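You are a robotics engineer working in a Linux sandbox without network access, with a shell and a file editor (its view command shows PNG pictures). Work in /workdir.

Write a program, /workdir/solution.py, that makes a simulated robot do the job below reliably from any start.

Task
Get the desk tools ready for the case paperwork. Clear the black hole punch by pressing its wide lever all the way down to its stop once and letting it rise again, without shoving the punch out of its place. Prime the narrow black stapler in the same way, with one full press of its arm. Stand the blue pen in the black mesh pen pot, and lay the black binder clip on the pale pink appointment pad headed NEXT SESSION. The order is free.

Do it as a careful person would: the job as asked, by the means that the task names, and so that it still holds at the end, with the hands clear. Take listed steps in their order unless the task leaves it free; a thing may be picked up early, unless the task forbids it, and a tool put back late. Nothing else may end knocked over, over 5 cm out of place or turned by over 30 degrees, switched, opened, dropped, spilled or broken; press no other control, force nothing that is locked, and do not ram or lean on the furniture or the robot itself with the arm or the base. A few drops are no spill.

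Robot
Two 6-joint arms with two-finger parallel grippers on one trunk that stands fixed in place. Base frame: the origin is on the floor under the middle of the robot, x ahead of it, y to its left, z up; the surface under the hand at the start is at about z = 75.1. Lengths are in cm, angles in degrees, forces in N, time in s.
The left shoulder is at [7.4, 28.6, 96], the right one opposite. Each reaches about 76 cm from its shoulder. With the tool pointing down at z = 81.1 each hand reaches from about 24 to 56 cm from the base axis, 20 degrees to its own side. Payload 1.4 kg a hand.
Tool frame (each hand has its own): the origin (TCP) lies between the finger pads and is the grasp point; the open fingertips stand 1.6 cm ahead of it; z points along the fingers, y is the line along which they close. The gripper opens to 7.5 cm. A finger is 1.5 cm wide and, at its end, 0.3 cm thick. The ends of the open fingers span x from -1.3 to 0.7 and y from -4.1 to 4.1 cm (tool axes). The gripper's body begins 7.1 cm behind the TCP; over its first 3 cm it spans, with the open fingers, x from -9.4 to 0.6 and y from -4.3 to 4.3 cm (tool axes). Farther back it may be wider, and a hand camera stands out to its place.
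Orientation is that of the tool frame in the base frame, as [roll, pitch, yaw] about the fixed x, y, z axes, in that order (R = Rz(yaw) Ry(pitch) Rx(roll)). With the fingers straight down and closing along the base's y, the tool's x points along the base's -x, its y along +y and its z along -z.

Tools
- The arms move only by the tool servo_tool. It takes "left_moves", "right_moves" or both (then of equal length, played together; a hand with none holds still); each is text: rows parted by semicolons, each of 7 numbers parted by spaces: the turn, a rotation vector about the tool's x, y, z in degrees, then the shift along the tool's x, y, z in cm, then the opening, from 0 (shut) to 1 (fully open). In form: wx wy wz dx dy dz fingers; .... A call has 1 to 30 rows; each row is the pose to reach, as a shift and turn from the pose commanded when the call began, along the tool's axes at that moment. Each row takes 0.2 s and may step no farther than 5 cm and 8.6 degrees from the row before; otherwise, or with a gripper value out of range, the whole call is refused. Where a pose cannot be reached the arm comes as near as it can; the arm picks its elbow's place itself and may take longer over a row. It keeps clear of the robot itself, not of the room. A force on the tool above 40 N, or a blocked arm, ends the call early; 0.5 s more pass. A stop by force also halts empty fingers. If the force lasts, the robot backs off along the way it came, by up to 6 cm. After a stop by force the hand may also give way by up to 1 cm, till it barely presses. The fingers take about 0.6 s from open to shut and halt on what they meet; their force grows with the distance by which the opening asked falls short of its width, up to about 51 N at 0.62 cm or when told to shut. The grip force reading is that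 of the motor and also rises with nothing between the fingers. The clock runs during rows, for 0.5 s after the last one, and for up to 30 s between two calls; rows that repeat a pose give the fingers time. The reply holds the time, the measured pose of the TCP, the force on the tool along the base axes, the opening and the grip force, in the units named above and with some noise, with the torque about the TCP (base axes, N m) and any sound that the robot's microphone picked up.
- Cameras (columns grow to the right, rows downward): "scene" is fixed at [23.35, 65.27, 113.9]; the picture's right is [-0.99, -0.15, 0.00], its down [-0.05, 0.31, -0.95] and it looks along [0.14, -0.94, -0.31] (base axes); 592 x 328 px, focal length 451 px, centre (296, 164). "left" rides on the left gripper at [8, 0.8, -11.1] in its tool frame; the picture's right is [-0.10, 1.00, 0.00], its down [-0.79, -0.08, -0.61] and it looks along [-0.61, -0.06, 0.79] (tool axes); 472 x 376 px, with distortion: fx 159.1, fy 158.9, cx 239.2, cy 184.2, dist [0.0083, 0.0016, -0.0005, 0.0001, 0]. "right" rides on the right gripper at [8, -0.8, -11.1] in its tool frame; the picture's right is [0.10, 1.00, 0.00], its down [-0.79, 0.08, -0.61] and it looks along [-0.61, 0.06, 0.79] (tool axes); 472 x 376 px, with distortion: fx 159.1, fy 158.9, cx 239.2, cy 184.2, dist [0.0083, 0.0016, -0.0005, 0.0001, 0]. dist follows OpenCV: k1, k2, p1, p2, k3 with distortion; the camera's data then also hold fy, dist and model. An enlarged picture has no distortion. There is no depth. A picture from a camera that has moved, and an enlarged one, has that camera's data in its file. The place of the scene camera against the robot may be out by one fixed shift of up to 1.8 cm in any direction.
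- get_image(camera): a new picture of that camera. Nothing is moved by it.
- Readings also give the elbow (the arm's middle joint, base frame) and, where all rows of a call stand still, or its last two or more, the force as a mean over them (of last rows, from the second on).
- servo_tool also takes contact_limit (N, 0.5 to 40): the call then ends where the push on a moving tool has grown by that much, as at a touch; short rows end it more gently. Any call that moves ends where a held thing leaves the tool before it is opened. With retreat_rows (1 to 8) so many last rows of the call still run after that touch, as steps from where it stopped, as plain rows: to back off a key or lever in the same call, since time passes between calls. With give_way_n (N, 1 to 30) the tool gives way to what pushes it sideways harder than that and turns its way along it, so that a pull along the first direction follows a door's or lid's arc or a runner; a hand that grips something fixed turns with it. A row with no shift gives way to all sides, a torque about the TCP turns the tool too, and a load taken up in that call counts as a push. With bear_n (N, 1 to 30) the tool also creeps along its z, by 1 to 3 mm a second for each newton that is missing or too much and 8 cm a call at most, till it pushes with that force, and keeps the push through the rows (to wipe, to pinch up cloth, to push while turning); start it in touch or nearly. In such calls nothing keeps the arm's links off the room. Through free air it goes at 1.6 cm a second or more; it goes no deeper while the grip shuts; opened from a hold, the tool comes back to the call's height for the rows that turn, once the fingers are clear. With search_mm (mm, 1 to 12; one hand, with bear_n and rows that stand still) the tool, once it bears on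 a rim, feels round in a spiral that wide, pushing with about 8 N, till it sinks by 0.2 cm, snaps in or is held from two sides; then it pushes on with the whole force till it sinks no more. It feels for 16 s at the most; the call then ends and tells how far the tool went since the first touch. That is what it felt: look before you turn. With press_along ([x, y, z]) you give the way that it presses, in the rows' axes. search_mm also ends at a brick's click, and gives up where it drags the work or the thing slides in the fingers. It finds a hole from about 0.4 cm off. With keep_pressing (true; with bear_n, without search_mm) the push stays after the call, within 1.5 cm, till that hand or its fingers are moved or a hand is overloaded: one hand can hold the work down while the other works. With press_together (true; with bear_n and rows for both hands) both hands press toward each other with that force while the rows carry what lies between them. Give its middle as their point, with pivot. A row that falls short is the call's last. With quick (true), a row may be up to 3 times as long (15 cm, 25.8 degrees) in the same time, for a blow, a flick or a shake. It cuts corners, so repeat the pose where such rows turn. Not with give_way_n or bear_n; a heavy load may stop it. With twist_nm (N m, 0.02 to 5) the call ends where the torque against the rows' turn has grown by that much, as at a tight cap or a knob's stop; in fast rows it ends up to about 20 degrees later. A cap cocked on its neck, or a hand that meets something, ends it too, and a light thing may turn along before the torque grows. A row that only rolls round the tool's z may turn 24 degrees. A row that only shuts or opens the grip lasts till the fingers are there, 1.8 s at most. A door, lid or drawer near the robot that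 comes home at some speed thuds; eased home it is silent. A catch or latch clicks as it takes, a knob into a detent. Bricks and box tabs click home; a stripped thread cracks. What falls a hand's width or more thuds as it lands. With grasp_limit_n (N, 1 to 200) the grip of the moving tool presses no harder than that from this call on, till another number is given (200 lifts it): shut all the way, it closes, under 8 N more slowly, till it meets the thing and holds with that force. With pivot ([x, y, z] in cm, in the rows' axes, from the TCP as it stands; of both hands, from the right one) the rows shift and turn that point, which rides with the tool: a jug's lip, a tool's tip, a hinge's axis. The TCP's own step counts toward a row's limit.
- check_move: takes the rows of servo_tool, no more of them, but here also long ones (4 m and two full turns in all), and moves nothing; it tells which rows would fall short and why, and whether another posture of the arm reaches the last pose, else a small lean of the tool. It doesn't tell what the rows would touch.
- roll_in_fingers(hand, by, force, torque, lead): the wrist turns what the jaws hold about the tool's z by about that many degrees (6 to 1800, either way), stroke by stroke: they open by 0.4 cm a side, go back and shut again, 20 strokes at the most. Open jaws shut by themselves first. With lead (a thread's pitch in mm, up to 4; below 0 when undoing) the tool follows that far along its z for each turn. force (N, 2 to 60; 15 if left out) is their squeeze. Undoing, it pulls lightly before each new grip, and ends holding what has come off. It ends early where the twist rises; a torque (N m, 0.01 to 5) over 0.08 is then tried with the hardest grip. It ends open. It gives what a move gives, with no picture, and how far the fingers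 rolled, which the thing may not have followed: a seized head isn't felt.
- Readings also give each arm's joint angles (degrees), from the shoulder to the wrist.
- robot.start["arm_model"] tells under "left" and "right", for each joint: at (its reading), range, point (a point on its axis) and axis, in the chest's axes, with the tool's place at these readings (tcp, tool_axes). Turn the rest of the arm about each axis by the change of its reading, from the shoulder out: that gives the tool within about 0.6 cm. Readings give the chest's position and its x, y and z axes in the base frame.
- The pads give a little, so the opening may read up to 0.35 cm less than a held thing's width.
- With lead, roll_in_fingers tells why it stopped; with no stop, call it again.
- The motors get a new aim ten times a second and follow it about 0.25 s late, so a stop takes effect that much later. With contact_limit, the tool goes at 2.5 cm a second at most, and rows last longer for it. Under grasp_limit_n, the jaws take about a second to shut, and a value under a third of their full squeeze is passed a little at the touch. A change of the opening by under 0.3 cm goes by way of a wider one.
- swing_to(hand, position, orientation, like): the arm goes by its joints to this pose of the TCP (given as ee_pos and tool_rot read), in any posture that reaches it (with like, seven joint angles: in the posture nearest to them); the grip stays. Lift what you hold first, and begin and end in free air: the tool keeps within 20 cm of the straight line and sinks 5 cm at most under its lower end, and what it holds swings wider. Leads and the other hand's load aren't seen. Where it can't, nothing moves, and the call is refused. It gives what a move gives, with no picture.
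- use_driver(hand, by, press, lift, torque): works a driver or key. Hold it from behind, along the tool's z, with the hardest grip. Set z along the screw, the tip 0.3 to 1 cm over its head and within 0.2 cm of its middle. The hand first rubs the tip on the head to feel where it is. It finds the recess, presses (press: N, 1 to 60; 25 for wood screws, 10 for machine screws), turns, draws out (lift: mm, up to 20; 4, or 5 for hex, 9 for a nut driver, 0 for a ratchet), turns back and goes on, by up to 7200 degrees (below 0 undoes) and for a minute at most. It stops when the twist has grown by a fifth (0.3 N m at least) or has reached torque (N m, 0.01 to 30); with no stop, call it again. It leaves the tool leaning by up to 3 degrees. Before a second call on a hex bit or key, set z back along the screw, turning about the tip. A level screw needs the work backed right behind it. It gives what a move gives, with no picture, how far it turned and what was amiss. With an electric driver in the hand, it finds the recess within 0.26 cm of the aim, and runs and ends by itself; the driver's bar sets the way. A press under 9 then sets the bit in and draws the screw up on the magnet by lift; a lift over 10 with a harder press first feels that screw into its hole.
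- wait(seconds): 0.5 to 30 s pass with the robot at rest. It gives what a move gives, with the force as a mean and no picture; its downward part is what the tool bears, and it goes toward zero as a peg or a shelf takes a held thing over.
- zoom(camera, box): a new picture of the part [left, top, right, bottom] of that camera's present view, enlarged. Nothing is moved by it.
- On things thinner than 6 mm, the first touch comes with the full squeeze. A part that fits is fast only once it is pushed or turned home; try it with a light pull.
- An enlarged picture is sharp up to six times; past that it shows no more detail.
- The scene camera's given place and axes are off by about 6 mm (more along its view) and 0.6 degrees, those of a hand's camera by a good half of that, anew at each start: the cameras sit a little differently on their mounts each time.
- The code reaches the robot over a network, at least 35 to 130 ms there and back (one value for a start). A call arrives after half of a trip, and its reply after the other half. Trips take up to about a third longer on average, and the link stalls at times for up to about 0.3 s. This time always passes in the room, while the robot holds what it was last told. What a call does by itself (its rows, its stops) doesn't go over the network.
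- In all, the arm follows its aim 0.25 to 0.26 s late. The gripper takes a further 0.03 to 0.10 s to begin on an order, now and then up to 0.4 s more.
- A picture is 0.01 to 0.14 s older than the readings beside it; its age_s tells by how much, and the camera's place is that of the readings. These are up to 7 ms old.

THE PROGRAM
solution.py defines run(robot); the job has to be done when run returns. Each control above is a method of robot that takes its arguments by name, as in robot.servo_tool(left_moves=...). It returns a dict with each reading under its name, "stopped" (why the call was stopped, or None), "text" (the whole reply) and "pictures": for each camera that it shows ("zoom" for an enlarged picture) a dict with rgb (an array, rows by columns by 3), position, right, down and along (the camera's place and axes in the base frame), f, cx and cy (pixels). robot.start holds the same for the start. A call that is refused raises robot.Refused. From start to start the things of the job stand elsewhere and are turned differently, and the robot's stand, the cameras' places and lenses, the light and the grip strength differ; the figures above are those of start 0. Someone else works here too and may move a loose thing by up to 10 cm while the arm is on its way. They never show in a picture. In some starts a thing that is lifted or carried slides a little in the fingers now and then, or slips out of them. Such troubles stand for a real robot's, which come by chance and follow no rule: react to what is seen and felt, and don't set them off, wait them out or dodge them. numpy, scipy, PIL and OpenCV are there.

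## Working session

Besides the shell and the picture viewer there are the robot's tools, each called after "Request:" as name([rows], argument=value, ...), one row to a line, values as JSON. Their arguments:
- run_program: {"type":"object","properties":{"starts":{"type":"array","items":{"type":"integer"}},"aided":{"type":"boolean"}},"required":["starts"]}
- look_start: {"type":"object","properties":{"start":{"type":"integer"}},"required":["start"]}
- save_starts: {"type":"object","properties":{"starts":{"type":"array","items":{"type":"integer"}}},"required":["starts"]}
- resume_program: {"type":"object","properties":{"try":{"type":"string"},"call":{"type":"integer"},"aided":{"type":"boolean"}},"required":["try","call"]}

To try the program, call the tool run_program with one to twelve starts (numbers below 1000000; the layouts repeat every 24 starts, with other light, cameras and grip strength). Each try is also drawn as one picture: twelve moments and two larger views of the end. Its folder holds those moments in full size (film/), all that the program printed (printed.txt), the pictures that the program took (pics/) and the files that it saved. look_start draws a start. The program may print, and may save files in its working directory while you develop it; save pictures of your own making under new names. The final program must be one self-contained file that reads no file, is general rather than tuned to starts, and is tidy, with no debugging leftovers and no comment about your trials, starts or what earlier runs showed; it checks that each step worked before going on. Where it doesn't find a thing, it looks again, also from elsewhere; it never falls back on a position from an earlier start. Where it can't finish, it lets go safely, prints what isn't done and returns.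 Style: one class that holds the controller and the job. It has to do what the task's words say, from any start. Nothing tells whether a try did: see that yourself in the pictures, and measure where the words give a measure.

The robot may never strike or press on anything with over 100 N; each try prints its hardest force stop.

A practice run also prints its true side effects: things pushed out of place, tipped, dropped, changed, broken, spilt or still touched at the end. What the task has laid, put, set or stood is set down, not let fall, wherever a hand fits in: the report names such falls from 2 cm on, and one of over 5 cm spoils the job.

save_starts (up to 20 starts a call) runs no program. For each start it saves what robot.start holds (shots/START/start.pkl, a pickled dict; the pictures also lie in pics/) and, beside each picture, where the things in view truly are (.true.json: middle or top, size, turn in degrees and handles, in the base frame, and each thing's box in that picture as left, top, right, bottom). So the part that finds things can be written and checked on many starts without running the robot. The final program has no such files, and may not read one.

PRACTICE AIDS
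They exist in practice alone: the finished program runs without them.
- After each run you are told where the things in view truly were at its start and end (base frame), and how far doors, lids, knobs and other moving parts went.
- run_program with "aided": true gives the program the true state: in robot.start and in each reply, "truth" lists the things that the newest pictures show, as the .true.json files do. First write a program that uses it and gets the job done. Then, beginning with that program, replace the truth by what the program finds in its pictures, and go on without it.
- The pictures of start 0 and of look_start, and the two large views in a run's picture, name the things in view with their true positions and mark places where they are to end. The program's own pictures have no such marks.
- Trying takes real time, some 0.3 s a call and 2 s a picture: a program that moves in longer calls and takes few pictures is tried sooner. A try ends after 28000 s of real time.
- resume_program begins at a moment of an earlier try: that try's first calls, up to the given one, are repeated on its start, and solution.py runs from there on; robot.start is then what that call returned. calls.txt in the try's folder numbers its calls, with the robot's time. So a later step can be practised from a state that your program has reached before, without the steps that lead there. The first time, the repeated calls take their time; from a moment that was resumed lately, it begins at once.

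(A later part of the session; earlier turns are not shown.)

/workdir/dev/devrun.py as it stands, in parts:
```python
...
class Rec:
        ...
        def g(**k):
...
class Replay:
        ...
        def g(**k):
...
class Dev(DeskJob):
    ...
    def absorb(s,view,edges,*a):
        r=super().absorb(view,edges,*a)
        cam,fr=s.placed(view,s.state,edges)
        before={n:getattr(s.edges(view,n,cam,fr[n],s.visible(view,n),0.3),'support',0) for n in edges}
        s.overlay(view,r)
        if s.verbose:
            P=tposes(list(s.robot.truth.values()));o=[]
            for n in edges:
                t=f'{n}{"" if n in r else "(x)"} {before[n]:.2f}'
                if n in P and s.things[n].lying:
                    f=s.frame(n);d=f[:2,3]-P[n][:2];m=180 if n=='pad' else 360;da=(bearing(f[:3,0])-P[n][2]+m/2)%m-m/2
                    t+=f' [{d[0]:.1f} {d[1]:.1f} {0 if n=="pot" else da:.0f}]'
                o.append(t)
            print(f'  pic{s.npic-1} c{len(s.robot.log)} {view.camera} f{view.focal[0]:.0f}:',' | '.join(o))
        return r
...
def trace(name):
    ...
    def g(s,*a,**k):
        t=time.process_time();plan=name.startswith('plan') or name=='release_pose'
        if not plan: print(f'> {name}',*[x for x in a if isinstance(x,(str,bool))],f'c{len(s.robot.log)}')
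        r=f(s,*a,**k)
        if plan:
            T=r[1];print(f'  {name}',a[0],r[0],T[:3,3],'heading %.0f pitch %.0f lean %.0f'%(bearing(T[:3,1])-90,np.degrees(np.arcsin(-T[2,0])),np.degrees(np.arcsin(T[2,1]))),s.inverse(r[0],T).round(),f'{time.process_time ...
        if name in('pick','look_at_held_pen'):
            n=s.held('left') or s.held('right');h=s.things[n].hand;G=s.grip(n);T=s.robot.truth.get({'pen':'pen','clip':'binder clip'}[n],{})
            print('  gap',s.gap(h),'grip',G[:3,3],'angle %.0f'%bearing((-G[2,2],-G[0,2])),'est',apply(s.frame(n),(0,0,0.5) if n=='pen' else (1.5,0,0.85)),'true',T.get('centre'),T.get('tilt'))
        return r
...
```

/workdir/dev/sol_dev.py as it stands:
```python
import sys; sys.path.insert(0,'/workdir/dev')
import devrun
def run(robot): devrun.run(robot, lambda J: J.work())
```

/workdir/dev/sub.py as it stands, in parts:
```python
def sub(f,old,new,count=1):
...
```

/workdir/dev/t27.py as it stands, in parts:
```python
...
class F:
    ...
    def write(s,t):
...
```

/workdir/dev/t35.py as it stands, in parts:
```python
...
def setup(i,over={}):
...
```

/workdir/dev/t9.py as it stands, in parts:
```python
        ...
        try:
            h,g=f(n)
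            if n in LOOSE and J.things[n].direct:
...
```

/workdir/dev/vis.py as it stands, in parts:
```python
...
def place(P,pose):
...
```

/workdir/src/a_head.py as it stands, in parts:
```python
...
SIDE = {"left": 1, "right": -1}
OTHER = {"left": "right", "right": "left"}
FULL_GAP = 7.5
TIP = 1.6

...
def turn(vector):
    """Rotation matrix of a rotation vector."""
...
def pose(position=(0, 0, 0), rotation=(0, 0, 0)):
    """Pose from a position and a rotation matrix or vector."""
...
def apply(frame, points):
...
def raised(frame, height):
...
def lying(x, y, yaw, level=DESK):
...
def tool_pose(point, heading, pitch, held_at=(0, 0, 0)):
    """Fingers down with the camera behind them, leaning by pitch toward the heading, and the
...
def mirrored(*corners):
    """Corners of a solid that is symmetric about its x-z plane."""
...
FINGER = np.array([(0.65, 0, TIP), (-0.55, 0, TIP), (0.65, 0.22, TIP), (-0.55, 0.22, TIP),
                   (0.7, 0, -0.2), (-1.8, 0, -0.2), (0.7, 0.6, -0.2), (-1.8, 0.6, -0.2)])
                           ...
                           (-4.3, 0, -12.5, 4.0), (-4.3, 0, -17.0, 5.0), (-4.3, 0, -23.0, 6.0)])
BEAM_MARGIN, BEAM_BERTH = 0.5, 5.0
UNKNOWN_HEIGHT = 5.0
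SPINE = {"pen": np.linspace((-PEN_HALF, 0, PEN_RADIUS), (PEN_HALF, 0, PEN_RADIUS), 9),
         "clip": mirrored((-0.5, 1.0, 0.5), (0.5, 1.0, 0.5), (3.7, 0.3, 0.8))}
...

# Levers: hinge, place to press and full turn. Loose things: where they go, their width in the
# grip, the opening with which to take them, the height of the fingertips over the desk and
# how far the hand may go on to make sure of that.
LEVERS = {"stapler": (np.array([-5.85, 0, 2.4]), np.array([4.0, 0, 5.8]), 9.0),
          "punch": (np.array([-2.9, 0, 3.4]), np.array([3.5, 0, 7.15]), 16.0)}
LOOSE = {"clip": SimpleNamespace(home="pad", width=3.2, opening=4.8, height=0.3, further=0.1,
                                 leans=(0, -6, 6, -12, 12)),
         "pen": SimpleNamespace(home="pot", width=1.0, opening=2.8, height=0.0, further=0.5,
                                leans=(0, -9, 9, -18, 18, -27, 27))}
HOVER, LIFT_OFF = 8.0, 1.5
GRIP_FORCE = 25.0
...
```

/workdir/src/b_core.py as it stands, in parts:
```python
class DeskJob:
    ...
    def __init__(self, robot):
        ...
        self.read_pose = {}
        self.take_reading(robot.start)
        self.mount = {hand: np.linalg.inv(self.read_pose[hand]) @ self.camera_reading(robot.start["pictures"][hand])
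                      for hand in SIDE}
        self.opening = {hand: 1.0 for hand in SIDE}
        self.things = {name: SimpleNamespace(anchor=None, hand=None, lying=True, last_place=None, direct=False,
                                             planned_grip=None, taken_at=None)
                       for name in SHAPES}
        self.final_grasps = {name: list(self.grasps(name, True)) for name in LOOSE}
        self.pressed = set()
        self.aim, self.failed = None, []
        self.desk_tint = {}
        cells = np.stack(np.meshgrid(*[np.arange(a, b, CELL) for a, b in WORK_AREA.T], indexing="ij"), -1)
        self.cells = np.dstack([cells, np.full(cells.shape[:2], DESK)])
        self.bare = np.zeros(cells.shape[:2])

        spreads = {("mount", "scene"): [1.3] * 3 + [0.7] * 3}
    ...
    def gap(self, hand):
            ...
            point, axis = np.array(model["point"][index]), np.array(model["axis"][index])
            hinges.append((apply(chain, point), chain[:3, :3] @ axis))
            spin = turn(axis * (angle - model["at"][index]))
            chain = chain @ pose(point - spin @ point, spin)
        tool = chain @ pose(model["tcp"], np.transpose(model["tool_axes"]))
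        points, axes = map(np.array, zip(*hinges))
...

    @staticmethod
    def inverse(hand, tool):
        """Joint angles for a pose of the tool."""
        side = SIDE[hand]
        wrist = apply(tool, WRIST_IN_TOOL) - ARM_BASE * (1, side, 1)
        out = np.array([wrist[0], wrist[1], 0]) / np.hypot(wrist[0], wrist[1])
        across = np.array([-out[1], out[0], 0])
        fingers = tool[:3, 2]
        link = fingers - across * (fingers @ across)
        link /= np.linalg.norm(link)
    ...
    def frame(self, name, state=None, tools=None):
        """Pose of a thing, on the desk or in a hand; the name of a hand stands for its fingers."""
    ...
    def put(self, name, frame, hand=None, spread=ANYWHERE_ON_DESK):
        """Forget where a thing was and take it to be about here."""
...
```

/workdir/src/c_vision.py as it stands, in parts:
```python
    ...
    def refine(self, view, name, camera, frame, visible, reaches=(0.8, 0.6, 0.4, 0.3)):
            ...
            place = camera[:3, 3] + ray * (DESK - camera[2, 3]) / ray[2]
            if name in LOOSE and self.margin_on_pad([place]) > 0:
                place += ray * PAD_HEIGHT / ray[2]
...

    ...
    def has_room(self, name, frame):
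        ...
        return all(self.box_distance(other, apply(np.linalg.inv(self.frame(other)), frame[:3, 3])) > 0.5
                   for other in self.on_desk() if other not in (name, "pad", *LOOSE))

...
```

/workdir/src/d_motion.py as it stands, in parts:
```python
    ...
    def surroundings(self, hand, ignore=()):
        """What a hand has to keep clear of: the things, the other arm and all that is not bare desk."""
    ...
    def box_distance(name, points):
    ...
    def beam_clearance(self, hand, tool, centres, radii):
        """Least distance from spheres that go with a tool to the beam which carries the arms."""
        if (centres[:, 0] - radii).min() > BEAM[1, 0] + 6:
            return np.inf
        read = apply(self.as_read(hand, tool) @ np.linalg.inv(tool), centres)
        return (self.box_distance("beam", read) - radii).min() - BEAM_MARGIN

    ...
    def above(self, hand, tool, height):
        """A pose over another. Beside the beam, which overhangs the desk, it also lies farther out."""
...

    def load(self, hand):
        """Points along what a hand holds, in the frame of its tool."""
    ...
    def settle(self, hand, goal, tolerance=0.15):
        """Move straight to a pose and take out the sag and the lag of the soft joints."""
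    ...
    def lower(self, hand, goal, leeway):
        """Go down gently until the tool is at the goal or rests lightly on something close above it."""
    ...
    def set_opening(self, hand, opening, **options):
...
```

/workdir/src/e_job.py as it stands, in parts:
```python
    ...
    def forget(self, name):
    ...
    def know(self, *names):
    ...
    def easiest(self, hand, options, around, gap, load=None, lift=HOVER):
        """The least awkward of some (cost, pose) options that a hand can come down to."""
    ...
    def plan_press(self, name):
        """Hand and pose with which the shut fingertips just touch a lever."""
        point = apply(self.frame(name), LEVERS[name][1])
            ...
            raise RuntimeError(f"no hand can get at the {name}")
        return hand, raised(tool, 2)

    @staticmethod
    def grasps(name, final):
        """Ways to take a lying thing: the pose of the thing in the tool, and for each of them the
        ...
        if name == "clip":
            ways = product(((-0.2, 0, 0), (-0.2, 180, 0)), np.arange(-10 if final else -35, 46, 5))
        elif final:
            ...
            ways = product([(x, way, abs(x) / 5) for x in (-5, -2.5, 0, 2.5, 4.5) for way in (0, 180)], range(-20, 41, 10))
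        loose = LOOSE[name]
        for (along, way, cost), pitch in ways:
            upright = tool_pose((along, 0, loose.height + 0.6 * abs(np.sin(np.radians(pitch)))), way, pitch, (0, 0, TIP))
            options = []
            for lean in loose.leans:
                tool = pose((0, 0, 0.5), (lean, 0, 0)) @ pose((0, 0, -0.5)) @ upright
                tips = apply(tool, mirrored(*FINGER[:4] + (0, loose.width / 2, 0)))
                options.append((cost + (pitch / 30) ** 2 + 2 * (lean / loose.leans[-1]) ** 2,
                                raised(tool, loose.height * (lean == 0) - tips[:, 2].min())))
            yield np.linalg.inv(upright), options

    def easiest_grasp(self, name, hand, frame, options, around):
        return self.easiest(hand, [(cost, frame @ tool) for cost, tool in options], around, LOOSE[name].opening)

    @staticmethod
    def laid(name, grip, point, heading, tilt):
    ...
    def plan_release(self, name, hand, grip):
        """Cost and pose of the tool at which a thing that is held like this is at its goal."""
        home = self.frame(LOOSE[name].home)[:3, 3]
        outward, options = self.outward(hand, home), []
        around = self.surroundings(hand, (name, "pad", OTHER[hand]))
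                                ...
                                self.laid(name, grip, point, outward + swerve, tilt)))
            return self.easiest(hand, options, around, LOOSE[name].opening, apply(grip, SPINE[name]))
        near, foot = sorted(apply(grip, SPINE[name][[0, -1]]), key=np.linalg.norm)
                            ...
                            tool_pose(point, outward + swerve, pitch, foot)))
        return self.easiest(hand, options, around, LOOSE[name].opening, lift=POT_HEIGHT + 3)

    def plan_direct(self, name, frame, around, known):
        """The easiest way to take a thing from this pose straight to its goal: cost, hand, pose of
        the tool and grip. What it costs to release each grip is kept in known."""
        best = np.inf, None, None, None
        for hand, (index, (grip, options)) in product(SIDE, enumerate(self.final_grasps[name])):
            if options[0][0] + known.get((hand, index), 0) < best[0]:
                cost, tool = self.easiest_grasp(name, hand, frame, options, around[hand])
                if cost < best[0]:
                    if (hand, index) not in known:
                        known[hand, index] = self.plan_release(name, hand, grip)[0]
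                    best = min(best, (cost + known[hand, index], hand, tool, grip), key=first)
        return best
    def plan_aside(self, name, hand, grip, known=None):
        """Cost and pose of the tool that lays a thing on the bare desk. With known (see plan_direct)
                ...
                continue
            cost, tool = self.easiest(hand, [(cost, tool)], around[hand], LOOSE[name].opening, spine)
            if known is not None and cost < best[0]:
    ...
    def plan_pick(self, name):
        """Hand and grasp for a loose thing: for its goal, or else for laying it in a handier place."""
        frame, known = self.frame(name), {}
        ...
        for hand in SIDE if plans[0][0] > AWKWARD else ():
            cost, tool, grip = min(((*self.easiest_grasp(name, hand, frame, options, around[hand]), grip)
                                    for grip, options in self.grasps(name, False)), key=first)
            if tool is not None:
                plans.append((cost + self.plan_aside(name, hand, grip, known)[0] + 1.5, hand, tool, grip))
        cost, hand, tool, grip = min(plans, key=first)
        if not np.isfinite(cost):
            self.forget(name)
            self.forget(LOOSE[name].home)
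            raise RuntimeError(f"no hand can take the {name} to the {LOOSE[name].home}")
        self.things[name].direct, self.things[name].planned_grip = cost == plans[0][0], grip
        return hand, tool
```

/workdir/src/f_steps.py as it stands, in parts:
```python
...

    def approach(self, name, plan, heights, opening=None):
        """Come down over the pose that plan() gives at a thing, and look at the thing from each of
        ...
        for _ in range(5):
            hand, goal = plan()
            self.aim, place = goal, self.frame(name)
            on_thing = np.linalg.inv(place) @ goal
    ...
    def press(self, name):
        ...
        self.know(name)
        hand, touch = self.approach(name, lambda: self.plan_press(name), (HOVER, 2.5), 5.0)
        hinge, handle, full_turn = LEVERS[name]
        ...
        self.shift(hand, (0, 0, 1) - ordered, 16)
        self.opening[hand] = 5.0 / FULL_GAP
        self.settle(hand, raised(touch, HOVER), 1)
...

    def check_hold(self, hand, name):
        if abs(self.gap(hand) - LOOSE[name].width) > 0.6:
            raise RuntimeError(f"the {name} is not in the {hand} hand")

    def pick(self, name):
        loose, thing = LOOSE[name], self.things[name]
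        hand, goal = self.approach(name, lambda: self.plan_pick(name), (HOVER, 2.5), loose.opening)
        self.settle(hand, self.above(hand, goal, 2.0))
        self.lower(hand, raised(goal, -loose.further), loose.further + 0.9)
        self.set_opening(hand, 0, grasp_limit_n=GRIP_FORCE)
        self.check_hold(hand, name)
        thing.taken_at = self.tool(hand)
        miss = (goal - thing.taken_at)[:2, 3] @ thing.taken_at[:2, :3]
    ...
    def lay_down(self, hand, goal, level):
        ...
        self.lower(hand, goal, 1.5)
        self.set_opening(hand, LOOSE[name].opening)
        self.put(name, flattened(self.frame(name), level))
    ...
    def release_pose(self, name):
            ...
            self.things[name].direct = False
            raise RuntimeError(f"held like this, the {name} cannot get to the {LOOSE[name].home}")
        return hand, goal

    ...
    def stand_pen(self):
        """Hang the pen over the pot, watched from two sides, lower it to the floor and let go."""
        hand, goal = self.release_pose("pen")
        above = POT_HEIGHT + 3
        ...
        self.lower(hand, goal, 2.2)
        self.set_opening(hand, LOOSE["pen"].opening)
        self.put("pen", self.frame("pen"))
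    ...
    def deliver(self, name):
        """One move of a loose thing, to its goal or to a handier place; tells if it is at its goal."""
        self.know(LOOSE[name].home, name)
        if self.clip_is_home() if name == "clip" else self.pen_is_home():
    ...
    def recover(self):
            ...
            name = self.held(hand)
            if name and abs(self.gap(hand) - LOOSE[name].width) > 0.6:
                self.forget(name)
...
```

View /workdir/view/a.png

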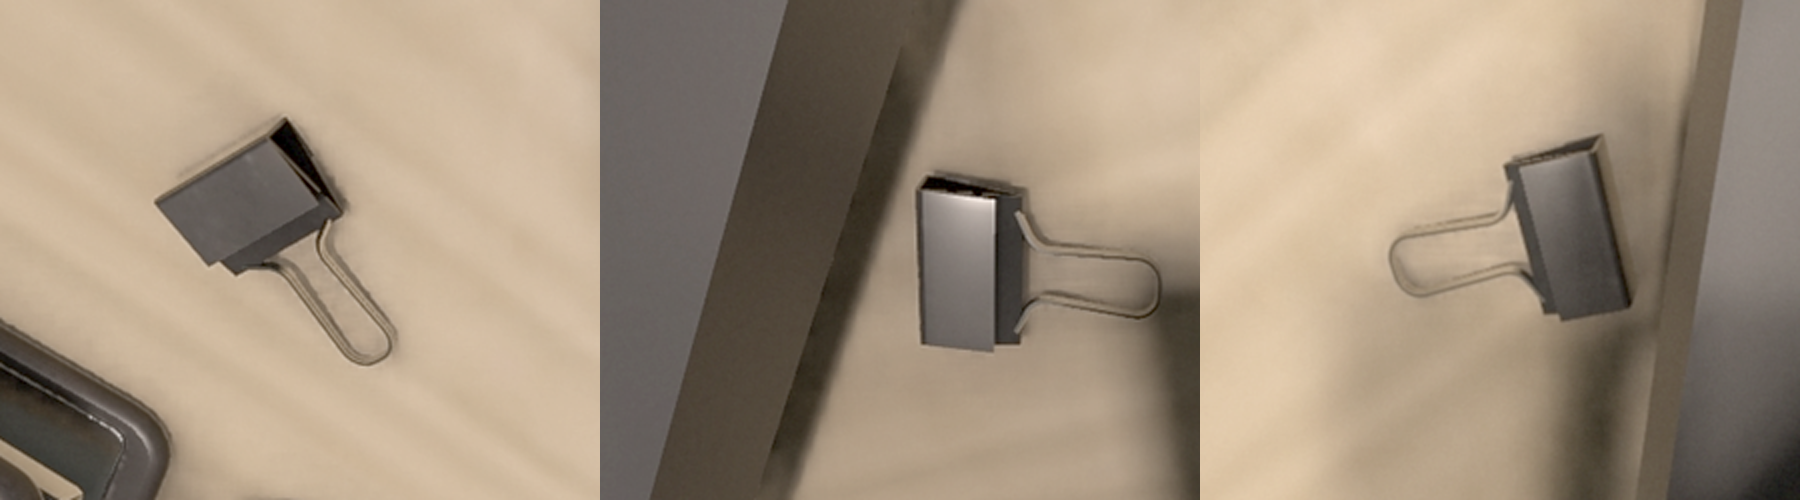

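```bash
cd /workdir/dev; python3 - <<'E'
from sub import sub
sub('a_head.py','BEAM_MARGIN, BEAM_BERTH = 0.5, 5.0\n','BEAM_BERTH = 5.0\n')
sub('d_motion.py',' - radii).min() - BEAM_MARGIN',' - radii).min()')
sub('a_head.py','''# Levers: hinge, place to press and full turn. Loose things: where they go, their width in the
# grip, the opening with which to take them, the height of the fingertips over the desk and
# how far the hand may go on to make sure of that.
''','''# Levers: hinge, place to press and full turn. Holds on the loose things: the width in the grip,
# the opening to come with, the height of the fingertips over the desk, how far the hand may go
# on to make sure of that height, and how it may lean to the side.
''')
sub('a_head.py','''LOOSE = {"clip": SimpleNamespace(home="pad", width=3.2, opening=4.8, height=0.3, further=0.1,
                                 leans=(0, -6, 6, -12, 12)),
         "pen": SimpleNamespace(home="pot", width=1.0, opening=2.8, height=0.0, further=0.5,
                                leans=(0, -9, 9, -18, 18, -27, 27))}
''','''HOME = {"clip": "pad", "pen": "pot"}
BY_BODY = SimpleNamespace(width=3.2, opening=4.8, height=0.3, further=0.1, leans=(0, -6, 6, -12, 12))
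BY_WIRES = SimpleNamespace(width=1.3, opening=2.9, height=0.0, further=0.5, leans=(0, -8, 8, -16, 16))
BY_BARREL = SimpleNamespace(width=1.0, opening=2.8, height=0.0, further=0.5, leans=(0, -9, 9, -18, 18, -27, 27))
''')
sub('b_core.py' if 0 else 'a_head.py','for name in LOOSE}','for name in HOME}')
sub('c_vision.py','name in LOOSE and','name in HOME and')
sub('c_vision.py','(name, "pad", *LOOSE)','(name, "pad", *HOME)')
sub('d_motion.py','''    def load(self, hand):''','''    @staticmethod
    def hold(name, grip):
        """The kind of hold that goes with a pose of a thing in the tool."""
        if name == "pen":
            return BY_BARREL
        return BY_WIRES if apply(np.linalg.inv(grip), (0, 0, TIP))[0] > 1.5 else BY_BODY

    def load(self, hand):''')
sub('e_job.py','''        return hand, raised(tool, 2)

    @staticmethod
    def grasps(name, final):''','''        return hand, raised(tool, 2), LOOK_GAP

    def grasps(self, name, final):''')
sub('a_head.py','FULL_GAP = 7.5\n','FULL_GAP, LOOK_GAP = 7.5, 5.0\n')
sub('e_job.py','''            ways = product(((-0.2, 0, 0), (-0.2, 180, 0)), np.arange(-10 if final else -35, 46, 5))''','''            ways = product([(x, way, cost) for x, cost in ((-0.2, 0), (3.1, 1.2)) for way in (0, 180)],
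                           np.arange(-10 if final else -35, 46, 5))''')
sub('e_job.py','''        loose = LOOSE[name]
        for (along, way, cost), pitch in ways:
            upright = tool_pose((along, 0, loose.height + 0.6 * abs(np.sin(np.radians(pitch)))), way, pitch, (0, 0, TIP))
            options = []
            for lean in loose.leans:
                tool = pose((0, 0, 0.5), (lean, 0, 0)) @ pose((0, 0, -0.5)) @ upright
                tips = apply(tool, mirrored(*FINGER[:4] + (0, loose.width / 2, 0)))
                options.append((cost + (pitch / 30) ** 2 + 2 * (lean / loose.leans[-1]) ** 2,
                                raised(tool, loose.height * (lean == 0) - tips[:, 2].min())))
            yield np.linalg.inv(upright), options

    def easiest_grasp(self, name, hand, frame, options, around):
        return self.easiest(hand, [(cost, frame @ tool) for cost, tool in options], around, LOOSE[name].opening)
''','''        for (along, way, cost), pitch in ways:
            upright = tool_pose((along, 0, 0.6 * abs(np.sin(np.radians(pitch)))), way, pitch, (0, 0, TIP))
            hold, options = self.hold(name, np.linalg.inv(upright)), []
            upright = raised(upright, hold.height)
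            for lean in hold.leans:
                tool = pose((0, 0, 0.5), (lean, 0, 0)) @ pose((0, 0, -0.5)) @ upright
                tips = apply(tool, mirrored(*FINGER[:4] + (0, hold.width / 2, 0)))
                options.append((cost + (pitch / 30) ** 2 + 2 * (lean / hold.leans[-1]) ** 2,
                                raised(tool, hold.height * (lean == 0) - tips[:, 2].min())))
            yield SimpleNamespace(grip=np.linalg.inv(upright), opening=hold.opening, options=options)

    def easiest_grasp(self, hand, frame, grasp, around):
        return self.easiest(hand, [(cost, frame @ tool) for cost, tool in grasp.options], around, grasp.opening)
''')
sub('e_job.py','''        home = self.frame(LOOSE[name].home)[:3, 3]
        outward, options = self.outward(hand, home), []''','''        home, opening = self.frame(HOME[name])[:3, 3], self.hold(name, grip).opening
        outward, options = self.outward(hand, home), []''')
sub('e_job.py','around, LOOSE[name].opening, apply(grip, SPINE[name]))','around, opening, apply(grip, SPINE[name]))')
sub('e_job.py','around, LOOSE[name].opening, lift=','around, opening, lift=')
sub('e_job.py','''        the tool and grip. What it costs to release each grip is kept in known."""''','''        the tool and grasp. What it costs to release each grasp is kept in known."""''')
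sub('e_job.py','''        for hand, (index, (grip, options)) in product(SIDE, enumerate(self.final_grasps[name])):
            if options[0][0] + known.get((hand, index), 0) < best[0]:
                cost, tool = self.easiest_grasp(name, hand, frame, options, around[hand])
                if cost < best[0]:
                    if (hand, index) not in known:
                        known[hand, index] = self.plan_release(name, hand, grip)[0]
                    best = min(best, (cost + known[hand, index], hand, tool, grip), key=first)''','''        for hand, (index, grasp) in product(SIDE, enumerate(self.final_grasps[name])):
            if grasp.options[0][0] + known.get((hand, index), 0) < best[0]:
                cost, tool = self.easiest_grasp(hand, frame, grasp, around[hand])
                if cost < best[0]:
                    if (hand, index) not in known:
                        known[hand, index] = self.plan_release(name, hand, grasp.grip)[0]
                    best = min(best, (cost + known[hand, index], hand, tool, grasp), key=first)''')
sub('e_job.py','around[hand], LOOSE[name].opening, spine)','around[hand], self.hold(name, grip).opening, spine)')
sub('e_job.py','''            cost, tool, grip = min(((*self.easiest_grasp(name, hand, frame, options, around[hand]), grip)
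                                    for grip, options in self.grasps(name, False)), key=first)
            if tool is not None:
                plans.append((cost + self.plan_aside(name, hand, grip, known)[0] + 1.5, hand, tool, grip))
        cost, hand, tool, grip = min(plans, key=first)
        if not np.isfinite(cost):
            self.forget(name)
            self.forget(LOOSE[name].home)
            raise RuntimeError(f"no hand can take the {name} to the {LOOSE[name].home}")
        self.things[name].direct, self.things[name].planned_grip = cost == plans[0][0], grip
        return hand, tool''','''            cost, tool, grasp = min(((*self.easiest_grasp(hand, frame, grasp, around[hand]), grasp)
                                     for grasp in self.grasps(name, False)), key=first)
            if tool is not None:
                plans.append((cost + self.plan_aside(name, hand, grasp.grip, known)[0] + 1.5, hand, tool, grasp))
        cost, hand, tool, grasp = min(plans, key=first)
        if not np.isfinite(cost):
            self.forget(name)
            self.forget(HOME[name])
            raise RuntimeError(f"no hand can take the {name} to the {HOME[name]}")
        self.things[name].direct, self.things[name].planned_grip = cost == plans[0][0], grasp.grip
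        return hand, tool, grasp.opening''')
sub('e_job.py','"""Hand and grasp for a loose thing: for its goal, or else for laying it in a handier place."""','"""Hand, pose and opening with which to take a loose thing: for its goal, or else for laying\n        it in a handier place."""')
sub('e_job.py','"""Hand and pose with which the shut fingertips just touch a lever."""','"""Hand and pose with which the fingertips just touch a lever, and the opening to come with."""')
sub('f_steps.py','def approach(self, name, plan, heights, opening=None):','def approach(self, name, plan, heights):')
sub('f_steps.py','            hand, goal = plan()\n','            hand, goal, opening = plan()\n')
sub('f_steps.py','(HOVER, 2.5), 5.0)','(HOVER, 2.5))')
sub('f_steps.py','self.opening[hand] = 5.0 / FULL_GAP','self.opening[hand] = LOOK_GAP / FULL_GAP')
sub('f_steps.py','''    def check_hold(self, hand, name):
        if abs(self.gap(hand) - LOOSE[name].width) > 0.6:
            raise RuntimeError(f"the {name} is not in the {hand} hand")

    def pick(self, name):
        loose, thing = LOOSE[name], self.things[name]
        hand, goal = self.approach(name, lambda: self.plan_pick(name), (HOVER, 2.5), loose.opening)
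        self.settle(hand, self.above(hand, goal, 2.0))
        self.lower(hand, raised(goal, -loose.further), loose.further + 0.9)
        self.set_opening(hand, 0, grasp_limit_n=GRIP_FORCE)
        self.check_hold(hand, name)
''','''    def has_hold(self, hand, name):
        return abs(self.gap(hand) - self.hold(name, self.things[name].planned_grip).width) < 0.6

    def check_hold(self, hand, name):
        if not self.has_hold(hand, name):
            raise RuntimeError(f"the {name} is not in the {hand} hand")

    def let_go(self, hand, name):
        self.set_opening(hand, self.hold(name, self.things[name].planned_grip).opening)

    def pick(self, name):
        thing = self.things[name]
        hand, goal = self.approach(name, lambda: self.plan_pick(name), (HOVER, 2.5))
        further = self.hold(name, thing.planned_grip).further
        self.settle(hand, self.above(hand, goal, 2.0))
        self.lower(hand, raised(goal, -further), further + 0.9)
        self.set_opening(hand, 0, grasp_limit_n=GRIP_FORCE)
        self.check_hold(hand, name)
''')
sub('f_steps.py','self.set_opening(hand, LOOSE[name].opening)','self.let_go(hand, name)')
sub('f_steps.py','self.set_opening(hand, LOOSE["pen"].opening)','self.let_go(hand, "pen")')
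sub('f_steps.py','''cannot get to the {LOOSE[name].home}")
        return hand, goal''','''cannot get to the {HOME[name]}")
        return hand, goal, None''')
sub('f_steps.py','hand, goal = self.release_pose("pen")','hand, goal, _ = self.release_pose("pen")')
sub('f_steps.py','self.know(LOOSE[name].home, name)','self.know(HOME[name], name)')
sub('f_steps.py','if name and abs(self.gap(hand) - LOOSE[name].width) > 0.6:','if name and not self.has_hold(hand, name):')
E
grep -n LOOSE ../src/*; sed -i 's/LOOSE/HOME/g; s/h,g=f(n)/h,g,_=f(n)/' t9.py t29.py; bash build.sh
cat > t38.py <<'E'
# feasibility of moved clips: layout list
import sys
A0=sys.argv[1:];sys.argv=sys.argv[:1]
exec(open('t35.py').read())
rng=np.random.default_rng(0)
for L in map(int,A0):
    J,P=setup(L);p=P['clip'];mid=p[:2]+1.5*turn((0,0,p[2]))[:2,0];G=list(J.grasps('clip',False));res=[]
    while len(res)<40:
        a=rng.uniform(0,360);m=mid+rng.uniform(5,10)*turn((0,0,a))[:2,0];yaw=p[2]+rng.uniform(-30,30);b=m-1.5*turn((0,0,yaw))[:2,0]
        fr=lying(*b,yaw);pts=apply(fr,SPINE['clip'])
        if ((pts[:,:2]-P['punch'][:2])@np.array([-.707,.707])).max()>19 or m[0]<18.5: continue
        if min(J.box_distance(n,apply(np.linalg.inv(J.frame(n)),pts)).min() for n in P if n!='clip')<2.5: continue
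        J.put('clip',fr);ar={h:J.surroundings(h,('clip',OTHER[h])) for h in SIDE};c=[]
        for w in (BY_BODY,BY_WIRES): c.append(min(J.easiest_grasp(h,fr,g,ar[h])[0] for h in SIDE for g in G if g.opening==w.opening))
        res.append((*m,yaw,*c))
    res=np.array(res);print('L',L,'body inf',np.isinf(res[:,3]).sum(),'both inf',np.isinf(res[:,3:]).all(1).sum(),'wires better',(res[:,4]<res[:,3]).sum(),res[np.isinf(res[:,3:]).all(1),:3].round().tolist(),flush=True)
E
(OMP_NUM_THREADS=1 python3 t38.py 0 2 8 10 > /tmp/a.txt & OMP_NUM_THREADS=1 python3 t38.py 14 16 18 1 > /tmp/b.txt; wait); cat /tmp/a.txt /tmp/b.txt
```

```text
../src/b_core.py:18:        self.final_grasps = {name: list(self.grasps(name, True)) for name in LOOSE}
../src/c_vision.py:168:            if name in LOOSE and self.margin_on_pad([place]) > 0:
../src/c_vision.py:249:                   for other in self.on_desk() if other not in (name, "pad", *LOOSE))
../src/e_job.py:163:        loose = LOOSE[name]
../src/e_job.py:175:        return self.easiest(hand, [(cost, frame @ tool) for cost, tool in options], around, LOOSE[name].opening)
../src/e_job.py:188:        home = self.frame(LOOSE[name].home)[:3, 3]
../src/e_job.py:196:            return self.easiest(hand, options, around, LOOSE[name].opening, apply(grip, SPINE[name]))
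../src/e_job.py:203:        return self.easiest(hand, options, around, LOOSE[name].opening, lift=POT_HEIGHT + 3)
../src/e_job.py:234:            cost, tool = self.easiest(hand, [(cost, tool)], around[hand], LOOSE[name].opening, spine)
../src/e_job.py:255:            self.forget(LOOSE[name].home)
../src/e_job.py:256:            raise RuntimeError(f"no hand can take the {name} to the {LOOSE[name].home}")
../src/f_steps.py:60:        if abs(self.gap(hand) - LOOSE[name].width) > 0.6:
../src/f_steps.py:64:        loose, thing = LOOSE[name], self.things[name]
../src/f_steps.py:84:        self.set_opening(hand, LOOSE[name].opening)
../src/f_steps.py:103:            raise RuntimeError(f"held like this, the {name} cannot get to the {LOOSE[name].home}")
../src/f_steps.py:150:        self.set_opening(hand, LOOSE["pen"].opening)
../src/f_steps.py:182:        self.know(LOOSE[name].home, name)
../src/f_steps.py:203:            if name and abs(self.gap(hand) - LOOSE[name].width) > 0.6:Traceback (most recent call last):
  File "<stdin>", line 20, in <module>
  File "/workdir/dev/sub.py", line 3, in sub
    assert s.count(old)>=1,('missing',f,old[:60])
           ^^^^^^^^^^^^^^^
AssertionError: ('missing', 'a_head.py', 'for name in LOOSE}')
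Traceback (most recent call last):
Traceback (most recent call last):
  File "/workdir/dev/t38.py", line 7, in <module>
    J,P=setup(L);p=P['clip'];mid=p[:2]+1.5*turn((0,0,p[2]))[:2,0];G=list(J.grasps('clip',False));res=[]
        ~~~~~^^^
  File "<string>", line 7, in setup
  File "/workdir/dev/job.py", line 246, in __init__
    self.final_grasps = {name: list(self.grasps(name, True)) for name in LOOSE}
                                                                         ^^^^^
NameError: name 'LOOSE' is not defined
  File "/workdir/dev/t38.py", line 7, in <module>
    J,P=setup(L);p=P['clip'];mid=p[:2]+1.5*turn((0,0,p[2]))[:2,0];G=list(J.grasps('clip',False));res=[]
        ~~~~~^^^
  File "<string>", line 7, in setup
  File "/workdir/dev/job.py", line 246, in __init__
    self.final_grasps = {name: list(self.grasps(name, True)) for name in LOOSE}
                                                                         ^^^^^
NameError: name 'LOOSE' is not defined
```

```bash
cd /workdir/dev; python3 - <<'E'
from sub import sub
sub('b_core.py','for name in LOOSE}','for name in HOME}')
sub('c_vision.py','name in LOOSE and','name in HOME and')
sub('c_vision.py','(name, "pad", *LOOSE)','(name, "pad", *HOME)')
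sub('d_motion.py','''    def load(self, hand):''','''    @staticmethod
    def hold(name, grip):
        """The kind of hold that goes with a pose of a thing in the tool."""
        if name == "pen":
            return BY_BARREL
        return BY_WIRES if apply(np.linalg.inv(grip), (0, 0, TIP))[0] > 1.5 else BY_BODY

    def load(self, hand):''')
sub('e_job.py','''        return hand, raised(tool, 2)

    @staticmethod
    def grasps(name, final):''','''        return hand, raised(tool, 2), LOOK_GAP

    def grasps(self, name, final):''')
sub('a_head.py','FULL_GAP = 7.5\n','FULL_GAP, LOOK_GAP = 7.5, 5.0\n')
sub('e_job.py','''            ways = product(((-0.2, 0, 0), (-0.2, 180, 0)), np.arange(-10 if final else -35, 46, 5))''','''            ways = product([(x, way, cost) for x, cost in ((-0.2, 0), (3.1, 1.2)) for way in (0, 180)],
                           np.arange(-10 if final else -35, 46, 5))''')
sub('e_job.py','''        loose = LOOSE[name]
        for (along, way, cost), pitch in ways:
            upright = tool_pose((along, 0, loose.height + 0.6 * abs(np.sin(np.radians(pitch)))), way, pitch, (0, 0, TIP))
            options = []
            for lean in loose.leans:
                tool = pose((0, 0, 0.5), (lean, 0, 0)) @ pose((0, 0, -0.5)) @ upright
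                tips = apply(tool, mirrored(*FINGER[:4] + (0, loose.width / 2, 0)))
                options.append((cost + (pitch / 30) ** 2 + 2 * (lean / loose.leans[-1]) ** 2,
                                raised(tool, loose.height * (lean == 0) - tips[:, 2].min())))
            yield np.linalg.inv(upright), options

    def easiest_grasp(self, name, hand, frame, options, around):
        return self.easiest(hand, [(cost, frame @ tool) for cost, tool in options], around, LOOSE[name].opening)
''','''        for (along, way, cost), pitch in ways:
            upright = tool_pose((along, 0, 0.6 * abs(np.sin(np.radians(pitch)))), way, pitch, (0, 0, TIP))
            hold, options = self.hold(name, np.linalg.inv(upright)), []
            upright = raised(upright, hold.height)
            for lean in hold.leans:
                tool = pose((0, 0, 0.5), (lean, 0, 0)) @ pose((0, 0, -0.5)) @ upright
                tips = apply(tool, mirrored(*FINGER[:4] + (0, hold.width / 2, 0)))
                options.append((cost + (pitch / 30) ** 2 + 2 * (lean / hold.leans[-1]) ** 2,
                                raised(tool, hold.height * (lean == 0) - tips[:, 2].min())))
            yield SimpleNamespace(grip=np.linalg.inv(upright), opening=hold.opening, options=options)

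    def easiest_grasp(self, hand, frame, grasp, around):
        return self.easiest(hand, [(cost, frame @ tool) for cost, tool in grasp.options], around, grasp.opening)
''')
sub('e_job.py','''        home = self.frame(LOOSE[name].home)[:3, 3]
        outward, options = self.outward(hand, home), []''','''        home, opening = self.frame(HOME[name])[:3, 3], self.hold(name, grip).opening
        outward, options = self.outward(hand, home), []''')
sub('e_job.py','around, LOOSE[name].opening, apply(grip, SPINE[name]))','around, opening, apply(grip, SPINE[name]))')
sub('e_job.py','around, LOOSE[name].opening, lift=','around, opening, lift=')
sub('e_job.py','''        the tool and grip. What it costs to release each grip is kept in known."""''','''        the tool and grasp. What it costs to release each grasp is kept in known."""''')
sub('e_job.py','''        for hand, (index, (grip, options)) in product(SIDE, enumerate(self.final_grasps[name])):
            if options[0][0] + known.get((hand, index), 0) < best[0]:
                cost, tool = self.easiest_grasp(name, hand, frame, options, around[hand])
                if cost < best[0]:
                    if (hand, index) not in known:
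                        known[hand, index] = self.plan_release(name, hand, grip)[0]
                    best = min(best, (cost + known[hand, index], hand, tool, grip), key=first)''','''        for hand, (index, grasp) in product(SIDE, enumerate(self.final_grasps[name])):
            if grasp.options[0][0] + known.get((hand, index), 0) < best[0]:
                cost, tool = self.easiest_grasp(hand, frame, grasp, around[hand])
                if cost < best[0]:
                    if (hand, index) not in known:
                        known[hand, index] = self.plan_release(name, hand, grasp.grip)[0]
                    best = min(best, (cost + known[hand, index], hand, tool, grasp), key=first)''')
sub('e_job.py','around[hand], LOOSE[name].opening, spine)','around[hand], self.hold(name, grip).opening, spine)')
sub('e_job.py','''            cost, tool, grip = min(((*self.easiest_grasp(name, hand, frame, options, around[hand]), grip)
                                    for grip, options in self.grasps(name, False)), key=first)
            if tool is not None:
                plans.append((cost + self.plan_aside(name, hand, grip, known)[0] + 1.5, hand, tool, grip))
        cost, hand, tool, grip = min(plans, key=first)
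        if not np.isfinite(cost):
            self.forget(name)
            self.forget(LOOSE[name].home)
            raise RuntimeError(f"no hand can take the {name} to the {LOOSE[name].home}")
        self.things[name].direct, self.things[name].planned_grip = cost == plans[0][0], grip
        return hand, tool''','''            cost, tool, grasp = min(((*self.easiest_grasp(hand, frame, grasp, around[hand]), grasp)
                                     for grasp in self.grasps(name, False)), key=first)
            if tool is not None:
                plans.append((cost + self.plan_aside(name, hand, grasp.grip, known)[0] + 1.5, hand, tool, grasp))
        cost, hand, tool, grasp = min(plans, key=first)
        if not np.isfinite(cost):
            self.forget(name)
            self.forget(HOME[name])
            raise RuntimeError(f"no hand can take the {name} to the {HOME[name]}")
        self.things[name].direct, self.things[name].planned_grip = cost == plans[0][0], grasp.grip
        return hand, tool, grasp.opening''')
sub('e_job.py','"""Hand and grasp for a loose thing: for its goal, or else for laying it in a handier place."""','"""Hand, pose and opening with which to take a loose thing: for its goal, or else for laying\n        it in a handier place."""')
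sub('e_job.py','"""Hand and pose with which the shut fingertips just touch a lever."""','"""Hand and pose with which the fingertips just touch a lever, and the opening to come with."""')
sub('f_steps.py','def approach(self, name, plan, heights, opening=None):','def approach(self, name, plan, heights):')
sub('f_steps.py','            hand, goal = plan()\n','            hand, goal, opening = plan()\n')
sub('f_steps.py','(HOVER, 2.5), 5.0)','(HOVER, 2.5))')
sub('f_steps.py','self.opening[hand] = 5.0 / FULL_GAP','self.opening[hand] = LOOK_GAP / FULL_GAP')
sub('f_steps.py','''    def check_hold(self, hand, name):
        if abs(self.gap(hand) - LOOSE[name].width) > 0.6:
            raise RuntimeError(f"the {name} is not in the {hand} hand")

    def pick(self, name):
        loose, thing = LOOSE[name], self.things[name]
        hand, goal = self.approach(name, lambda: self.plan_pick(name), (HOVER, 2.5), loose.opening)
        self.settle(hand, self.above(hand, goal, 2.0))
        self.lower(hand, raised(goal, -loose.further), loose.further + 0.9)
        self.set_opening(hand, 0, grasp_limit_n=GRIP_FORCE)
        self.check_hold(hand, name)
''','''    def has_hold(self, hand, name):
        return abs(self.gap(hand) - self.hold(name, self.things[name].planned_grip).width) < 0.6

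    def check_hold(self, hand, name):
        if not self.has_hold(hand, name):
            raise RuntimeError(f"the {name} is not in the {hand} hand")

    def let_go(self, hand, name):
        self.set_opening(hand, self.hold(name, self.things[name].planned_grip).opening)

    def pick(self, name):
        thing = self.things[name]
        hand, goal = self.approach(name, lambda: self.plan_pick(name), (HOVER, 2.5))
        further = self.hold(name, thing.planned_grip).further
        self.settle(hand, self.above(hand, goal, 2.0))
        self.lower(hand, raised(goal, -further), further + 0.9)
        self.set_opening(hand, 0, grasp_limit_n=GRIP_FORCE)
        self.check_hold(hand, name)
''')
sub('f_steps.py','self.set_opening(hand, LOOSE[name].opening)','self.let_go(hand, name)')
sub('f_steps.py','self.set_opening(hand, LOOSE["pen"].opening)','self.let_go(hand, "pen")')
sub('f_steps.py','''cannot get to the {LOOSE[name].home}")
        return hand, goal''','''cannot get to the {HOME[name]}")
        return hand, goal, None''')
sub('f_steps.py','hand, goal = self.release_pose("pen")','hand, goal, _ = self.release_pose("pen")')
sub('f_steps.py','self.know(LOOSE[name].home, name)','self.know(HOME[name], name)')
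sub('f_steps.py','if name and abs(self.gap(hand) - LOOSE[name].width) > 0.6:','if name and not self.has_hold(hand, name):')
E
grep -n LOOSE ../src/*; bash build.sh
(OMP_NUM_THREADS=1 python3 t38.py 0 2 8 10 > /tmp/a.txt & OMP_NUM_THREADS=1 python3 t38.py 14 16 18 1 > /tmp/b.txt; wait); cat /tmp/a.txt /tmp/b.txt; time bash plans.sh
```

```text
L 0 body inf 6 both inf 0 wires better 7 []
L 2 body inf 7 both inf 2 wires better 10 [[19.0, -12.0, -24.0], [22.0, -14.0, -21.0]]
L 8 body inf 3 both inf 0 wires better 7 []
L 10 body inf 2 both inf 2 wires better 12 [[24.0, -13.0, 24.0], [24.0, -13.0, 29.0]]
L 14 body inf 1 both inf 0 wires better 3 []
L 16 body inf 2 both inf 0 wires better 8 []
L 18 body inf 0 both inf 0 wires better 0 []
L 1 body inf 0 both inf 0 wires better 3 []

0 right | clip right h42 p-5 l6 1.3s | release 1.4 h10 p10 | pen left h37 p0 l-9 0.4s | release 1.9 h-31 p75
1 right | clip right h33 p-0 l0 1.9s | release 0.0 h0 p-0 | pen left h-138 p-10 l9 0.4s | release 1.2 h-25 p65
2 right | clip right h-50 p-5 l-6 1.3s | release 0.9 h13 p5 | pen right h-268 p5 l-9 0.4s | release 2.2 h36 p80
3 right | clip right h5 p25 l0 1.3s | release 2.1 h16 p45 | pen left h-133 p-15 l0 0.2s | release 0.8 h-25 p60
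4 right | clip right h42 p30 l0 1.9s | release 0.4 h20 p40 | pen right h-231 p-9 l-27 0.3s | release 1.7 h36 p70
5 right | clip right h12 p5 l0 1.3s | release 0.0 h6 p5 | pen left h9 p10 l-9 0.2s | release 3.1 h-21 p85
6 right | clip right h-246 p25 l-6 1.6s | release 1.8 h22 p45 | pen left h-257 p-10 l0 0.4s | release 1.2 h-17 p65
7 right | clip right h62 p30 l0 1.7s | release 0.1 h19 p35 | pen left h84 p-5 l-9 0.4s | release 2.0 h-19 p70
8 right | clip right h17 p5 l-8 1.5s | release 0.1 h19 p10 | pen left h86 p-10 l0 0.5s | release 1.6 h-26 p65
9 right | clip right h-268 p20 l0 1.5s | release 2.5 h22 p40 | pen left h30 p18 l-27 3.5s STAGE
10 right | clip right h50 p-5 l-8 1.8s | release 0.0 h1 p-5 | pen left h45 p-20 l0 0.5s | release 0.5 h-31 p60
11 right | clip right h14 p25 l0 1.6s | release 0.4 h19 p35 | pen left h0 p10 l0 0.1s | release 3.1 h-24 p85
12 right | clip right h-226 p10 l0 0.7s | release 0.1 h21 p15 | pen right h-191 p-10 l-9 0.2s | release 2.7 h37 p75
13 right | clip left h-32 p-0 l0 30.2s STAGE | pen left h-116 p-20 l9 0.3s | release 0.5 h-18 p60
14 right | clip right h-250 p20 l0 0.8s | release 0.4 h17 p30 | pen right h-209 p-5 l0 0.5s | release 1.5 h42 p70
15 left | clip left h-32 p25 l0 4.0s STAGE | pen left h-119 p-20 l0 0.2s | release 0.5 h-19 p60
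16 right | clip right h50 p-10 l0 7.3s STAGE | pen left h-268 p-10 l0 0.5s | release 1.6 h-30 p65
17 right | clip right h59 p-5 l6 1.4s | release 0.1 h16 p-0 | pen left h-133 p-20 l0 0.3s | release 0.5 h-15 p60
18 right | clip right h18 p-5 l0 1.6s | release 0.4 h15 p5 | pen left h60 p-5 l-9 0.4s | release 2.0 h-29 p70
19 right | clip right h-226 p10 l0 1.2s | release 0.9 h12 p20 | pen left h42 p-20 l-9 0.6s | release 1.0 h-37 p60
20 right | clip right h36 p15 l0 2.1s | release 0.1 h14 p20 | pen left h28 p-5 l-9 0.3s | release 1.5 h-24 p70
21 right | clip right h57 p30 l0 2.3s | release 0.1 h15 p35 | pen left h84 p-0 l-18 0.3s | release 2.4 h-23 p75
22 right | clip right h-256 p5 l0 0.9s | release 0.0 h0 p5 | pen left h25 p-0 l-9 0.3s | release 2.4 h-29 p75
23 right | clip right h40 p15 l0 1.8s | release 0.1 h12 p20 | pen left h46 p-5 l-9 0.3s | release 1.5 h-32 p70
real	1m2.642s
user	1m26.191s
sys	0m3.178s
```

```bash
cd /workdir; cp dev/sol_dev.py solution.py; sed -i "s/def press\b/def press/" dev/devrun.py; python3 - <<'E'
s=open('/workdir/dev/devrun.py').read()
s=s.replace("f'{time.process_time()-t:.1f}s',s.things[a[0]].direct)","f'{time.process_time()-t:.1f}s',f'o{r[2]}',s.things[a[0]].direct)")
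open('/workdir/dev/devrun.py','w').write(s)
s=open('/workdir/dev/summ.py').read()
s=s.replace("            o.append(t)\n","            o.append(t+(' WIRES' if ' o2.9 ' in l else ''))\n",1)
open('/workdir/dev/summ.py','w').write(s)
E
```

```text
(no output)
```

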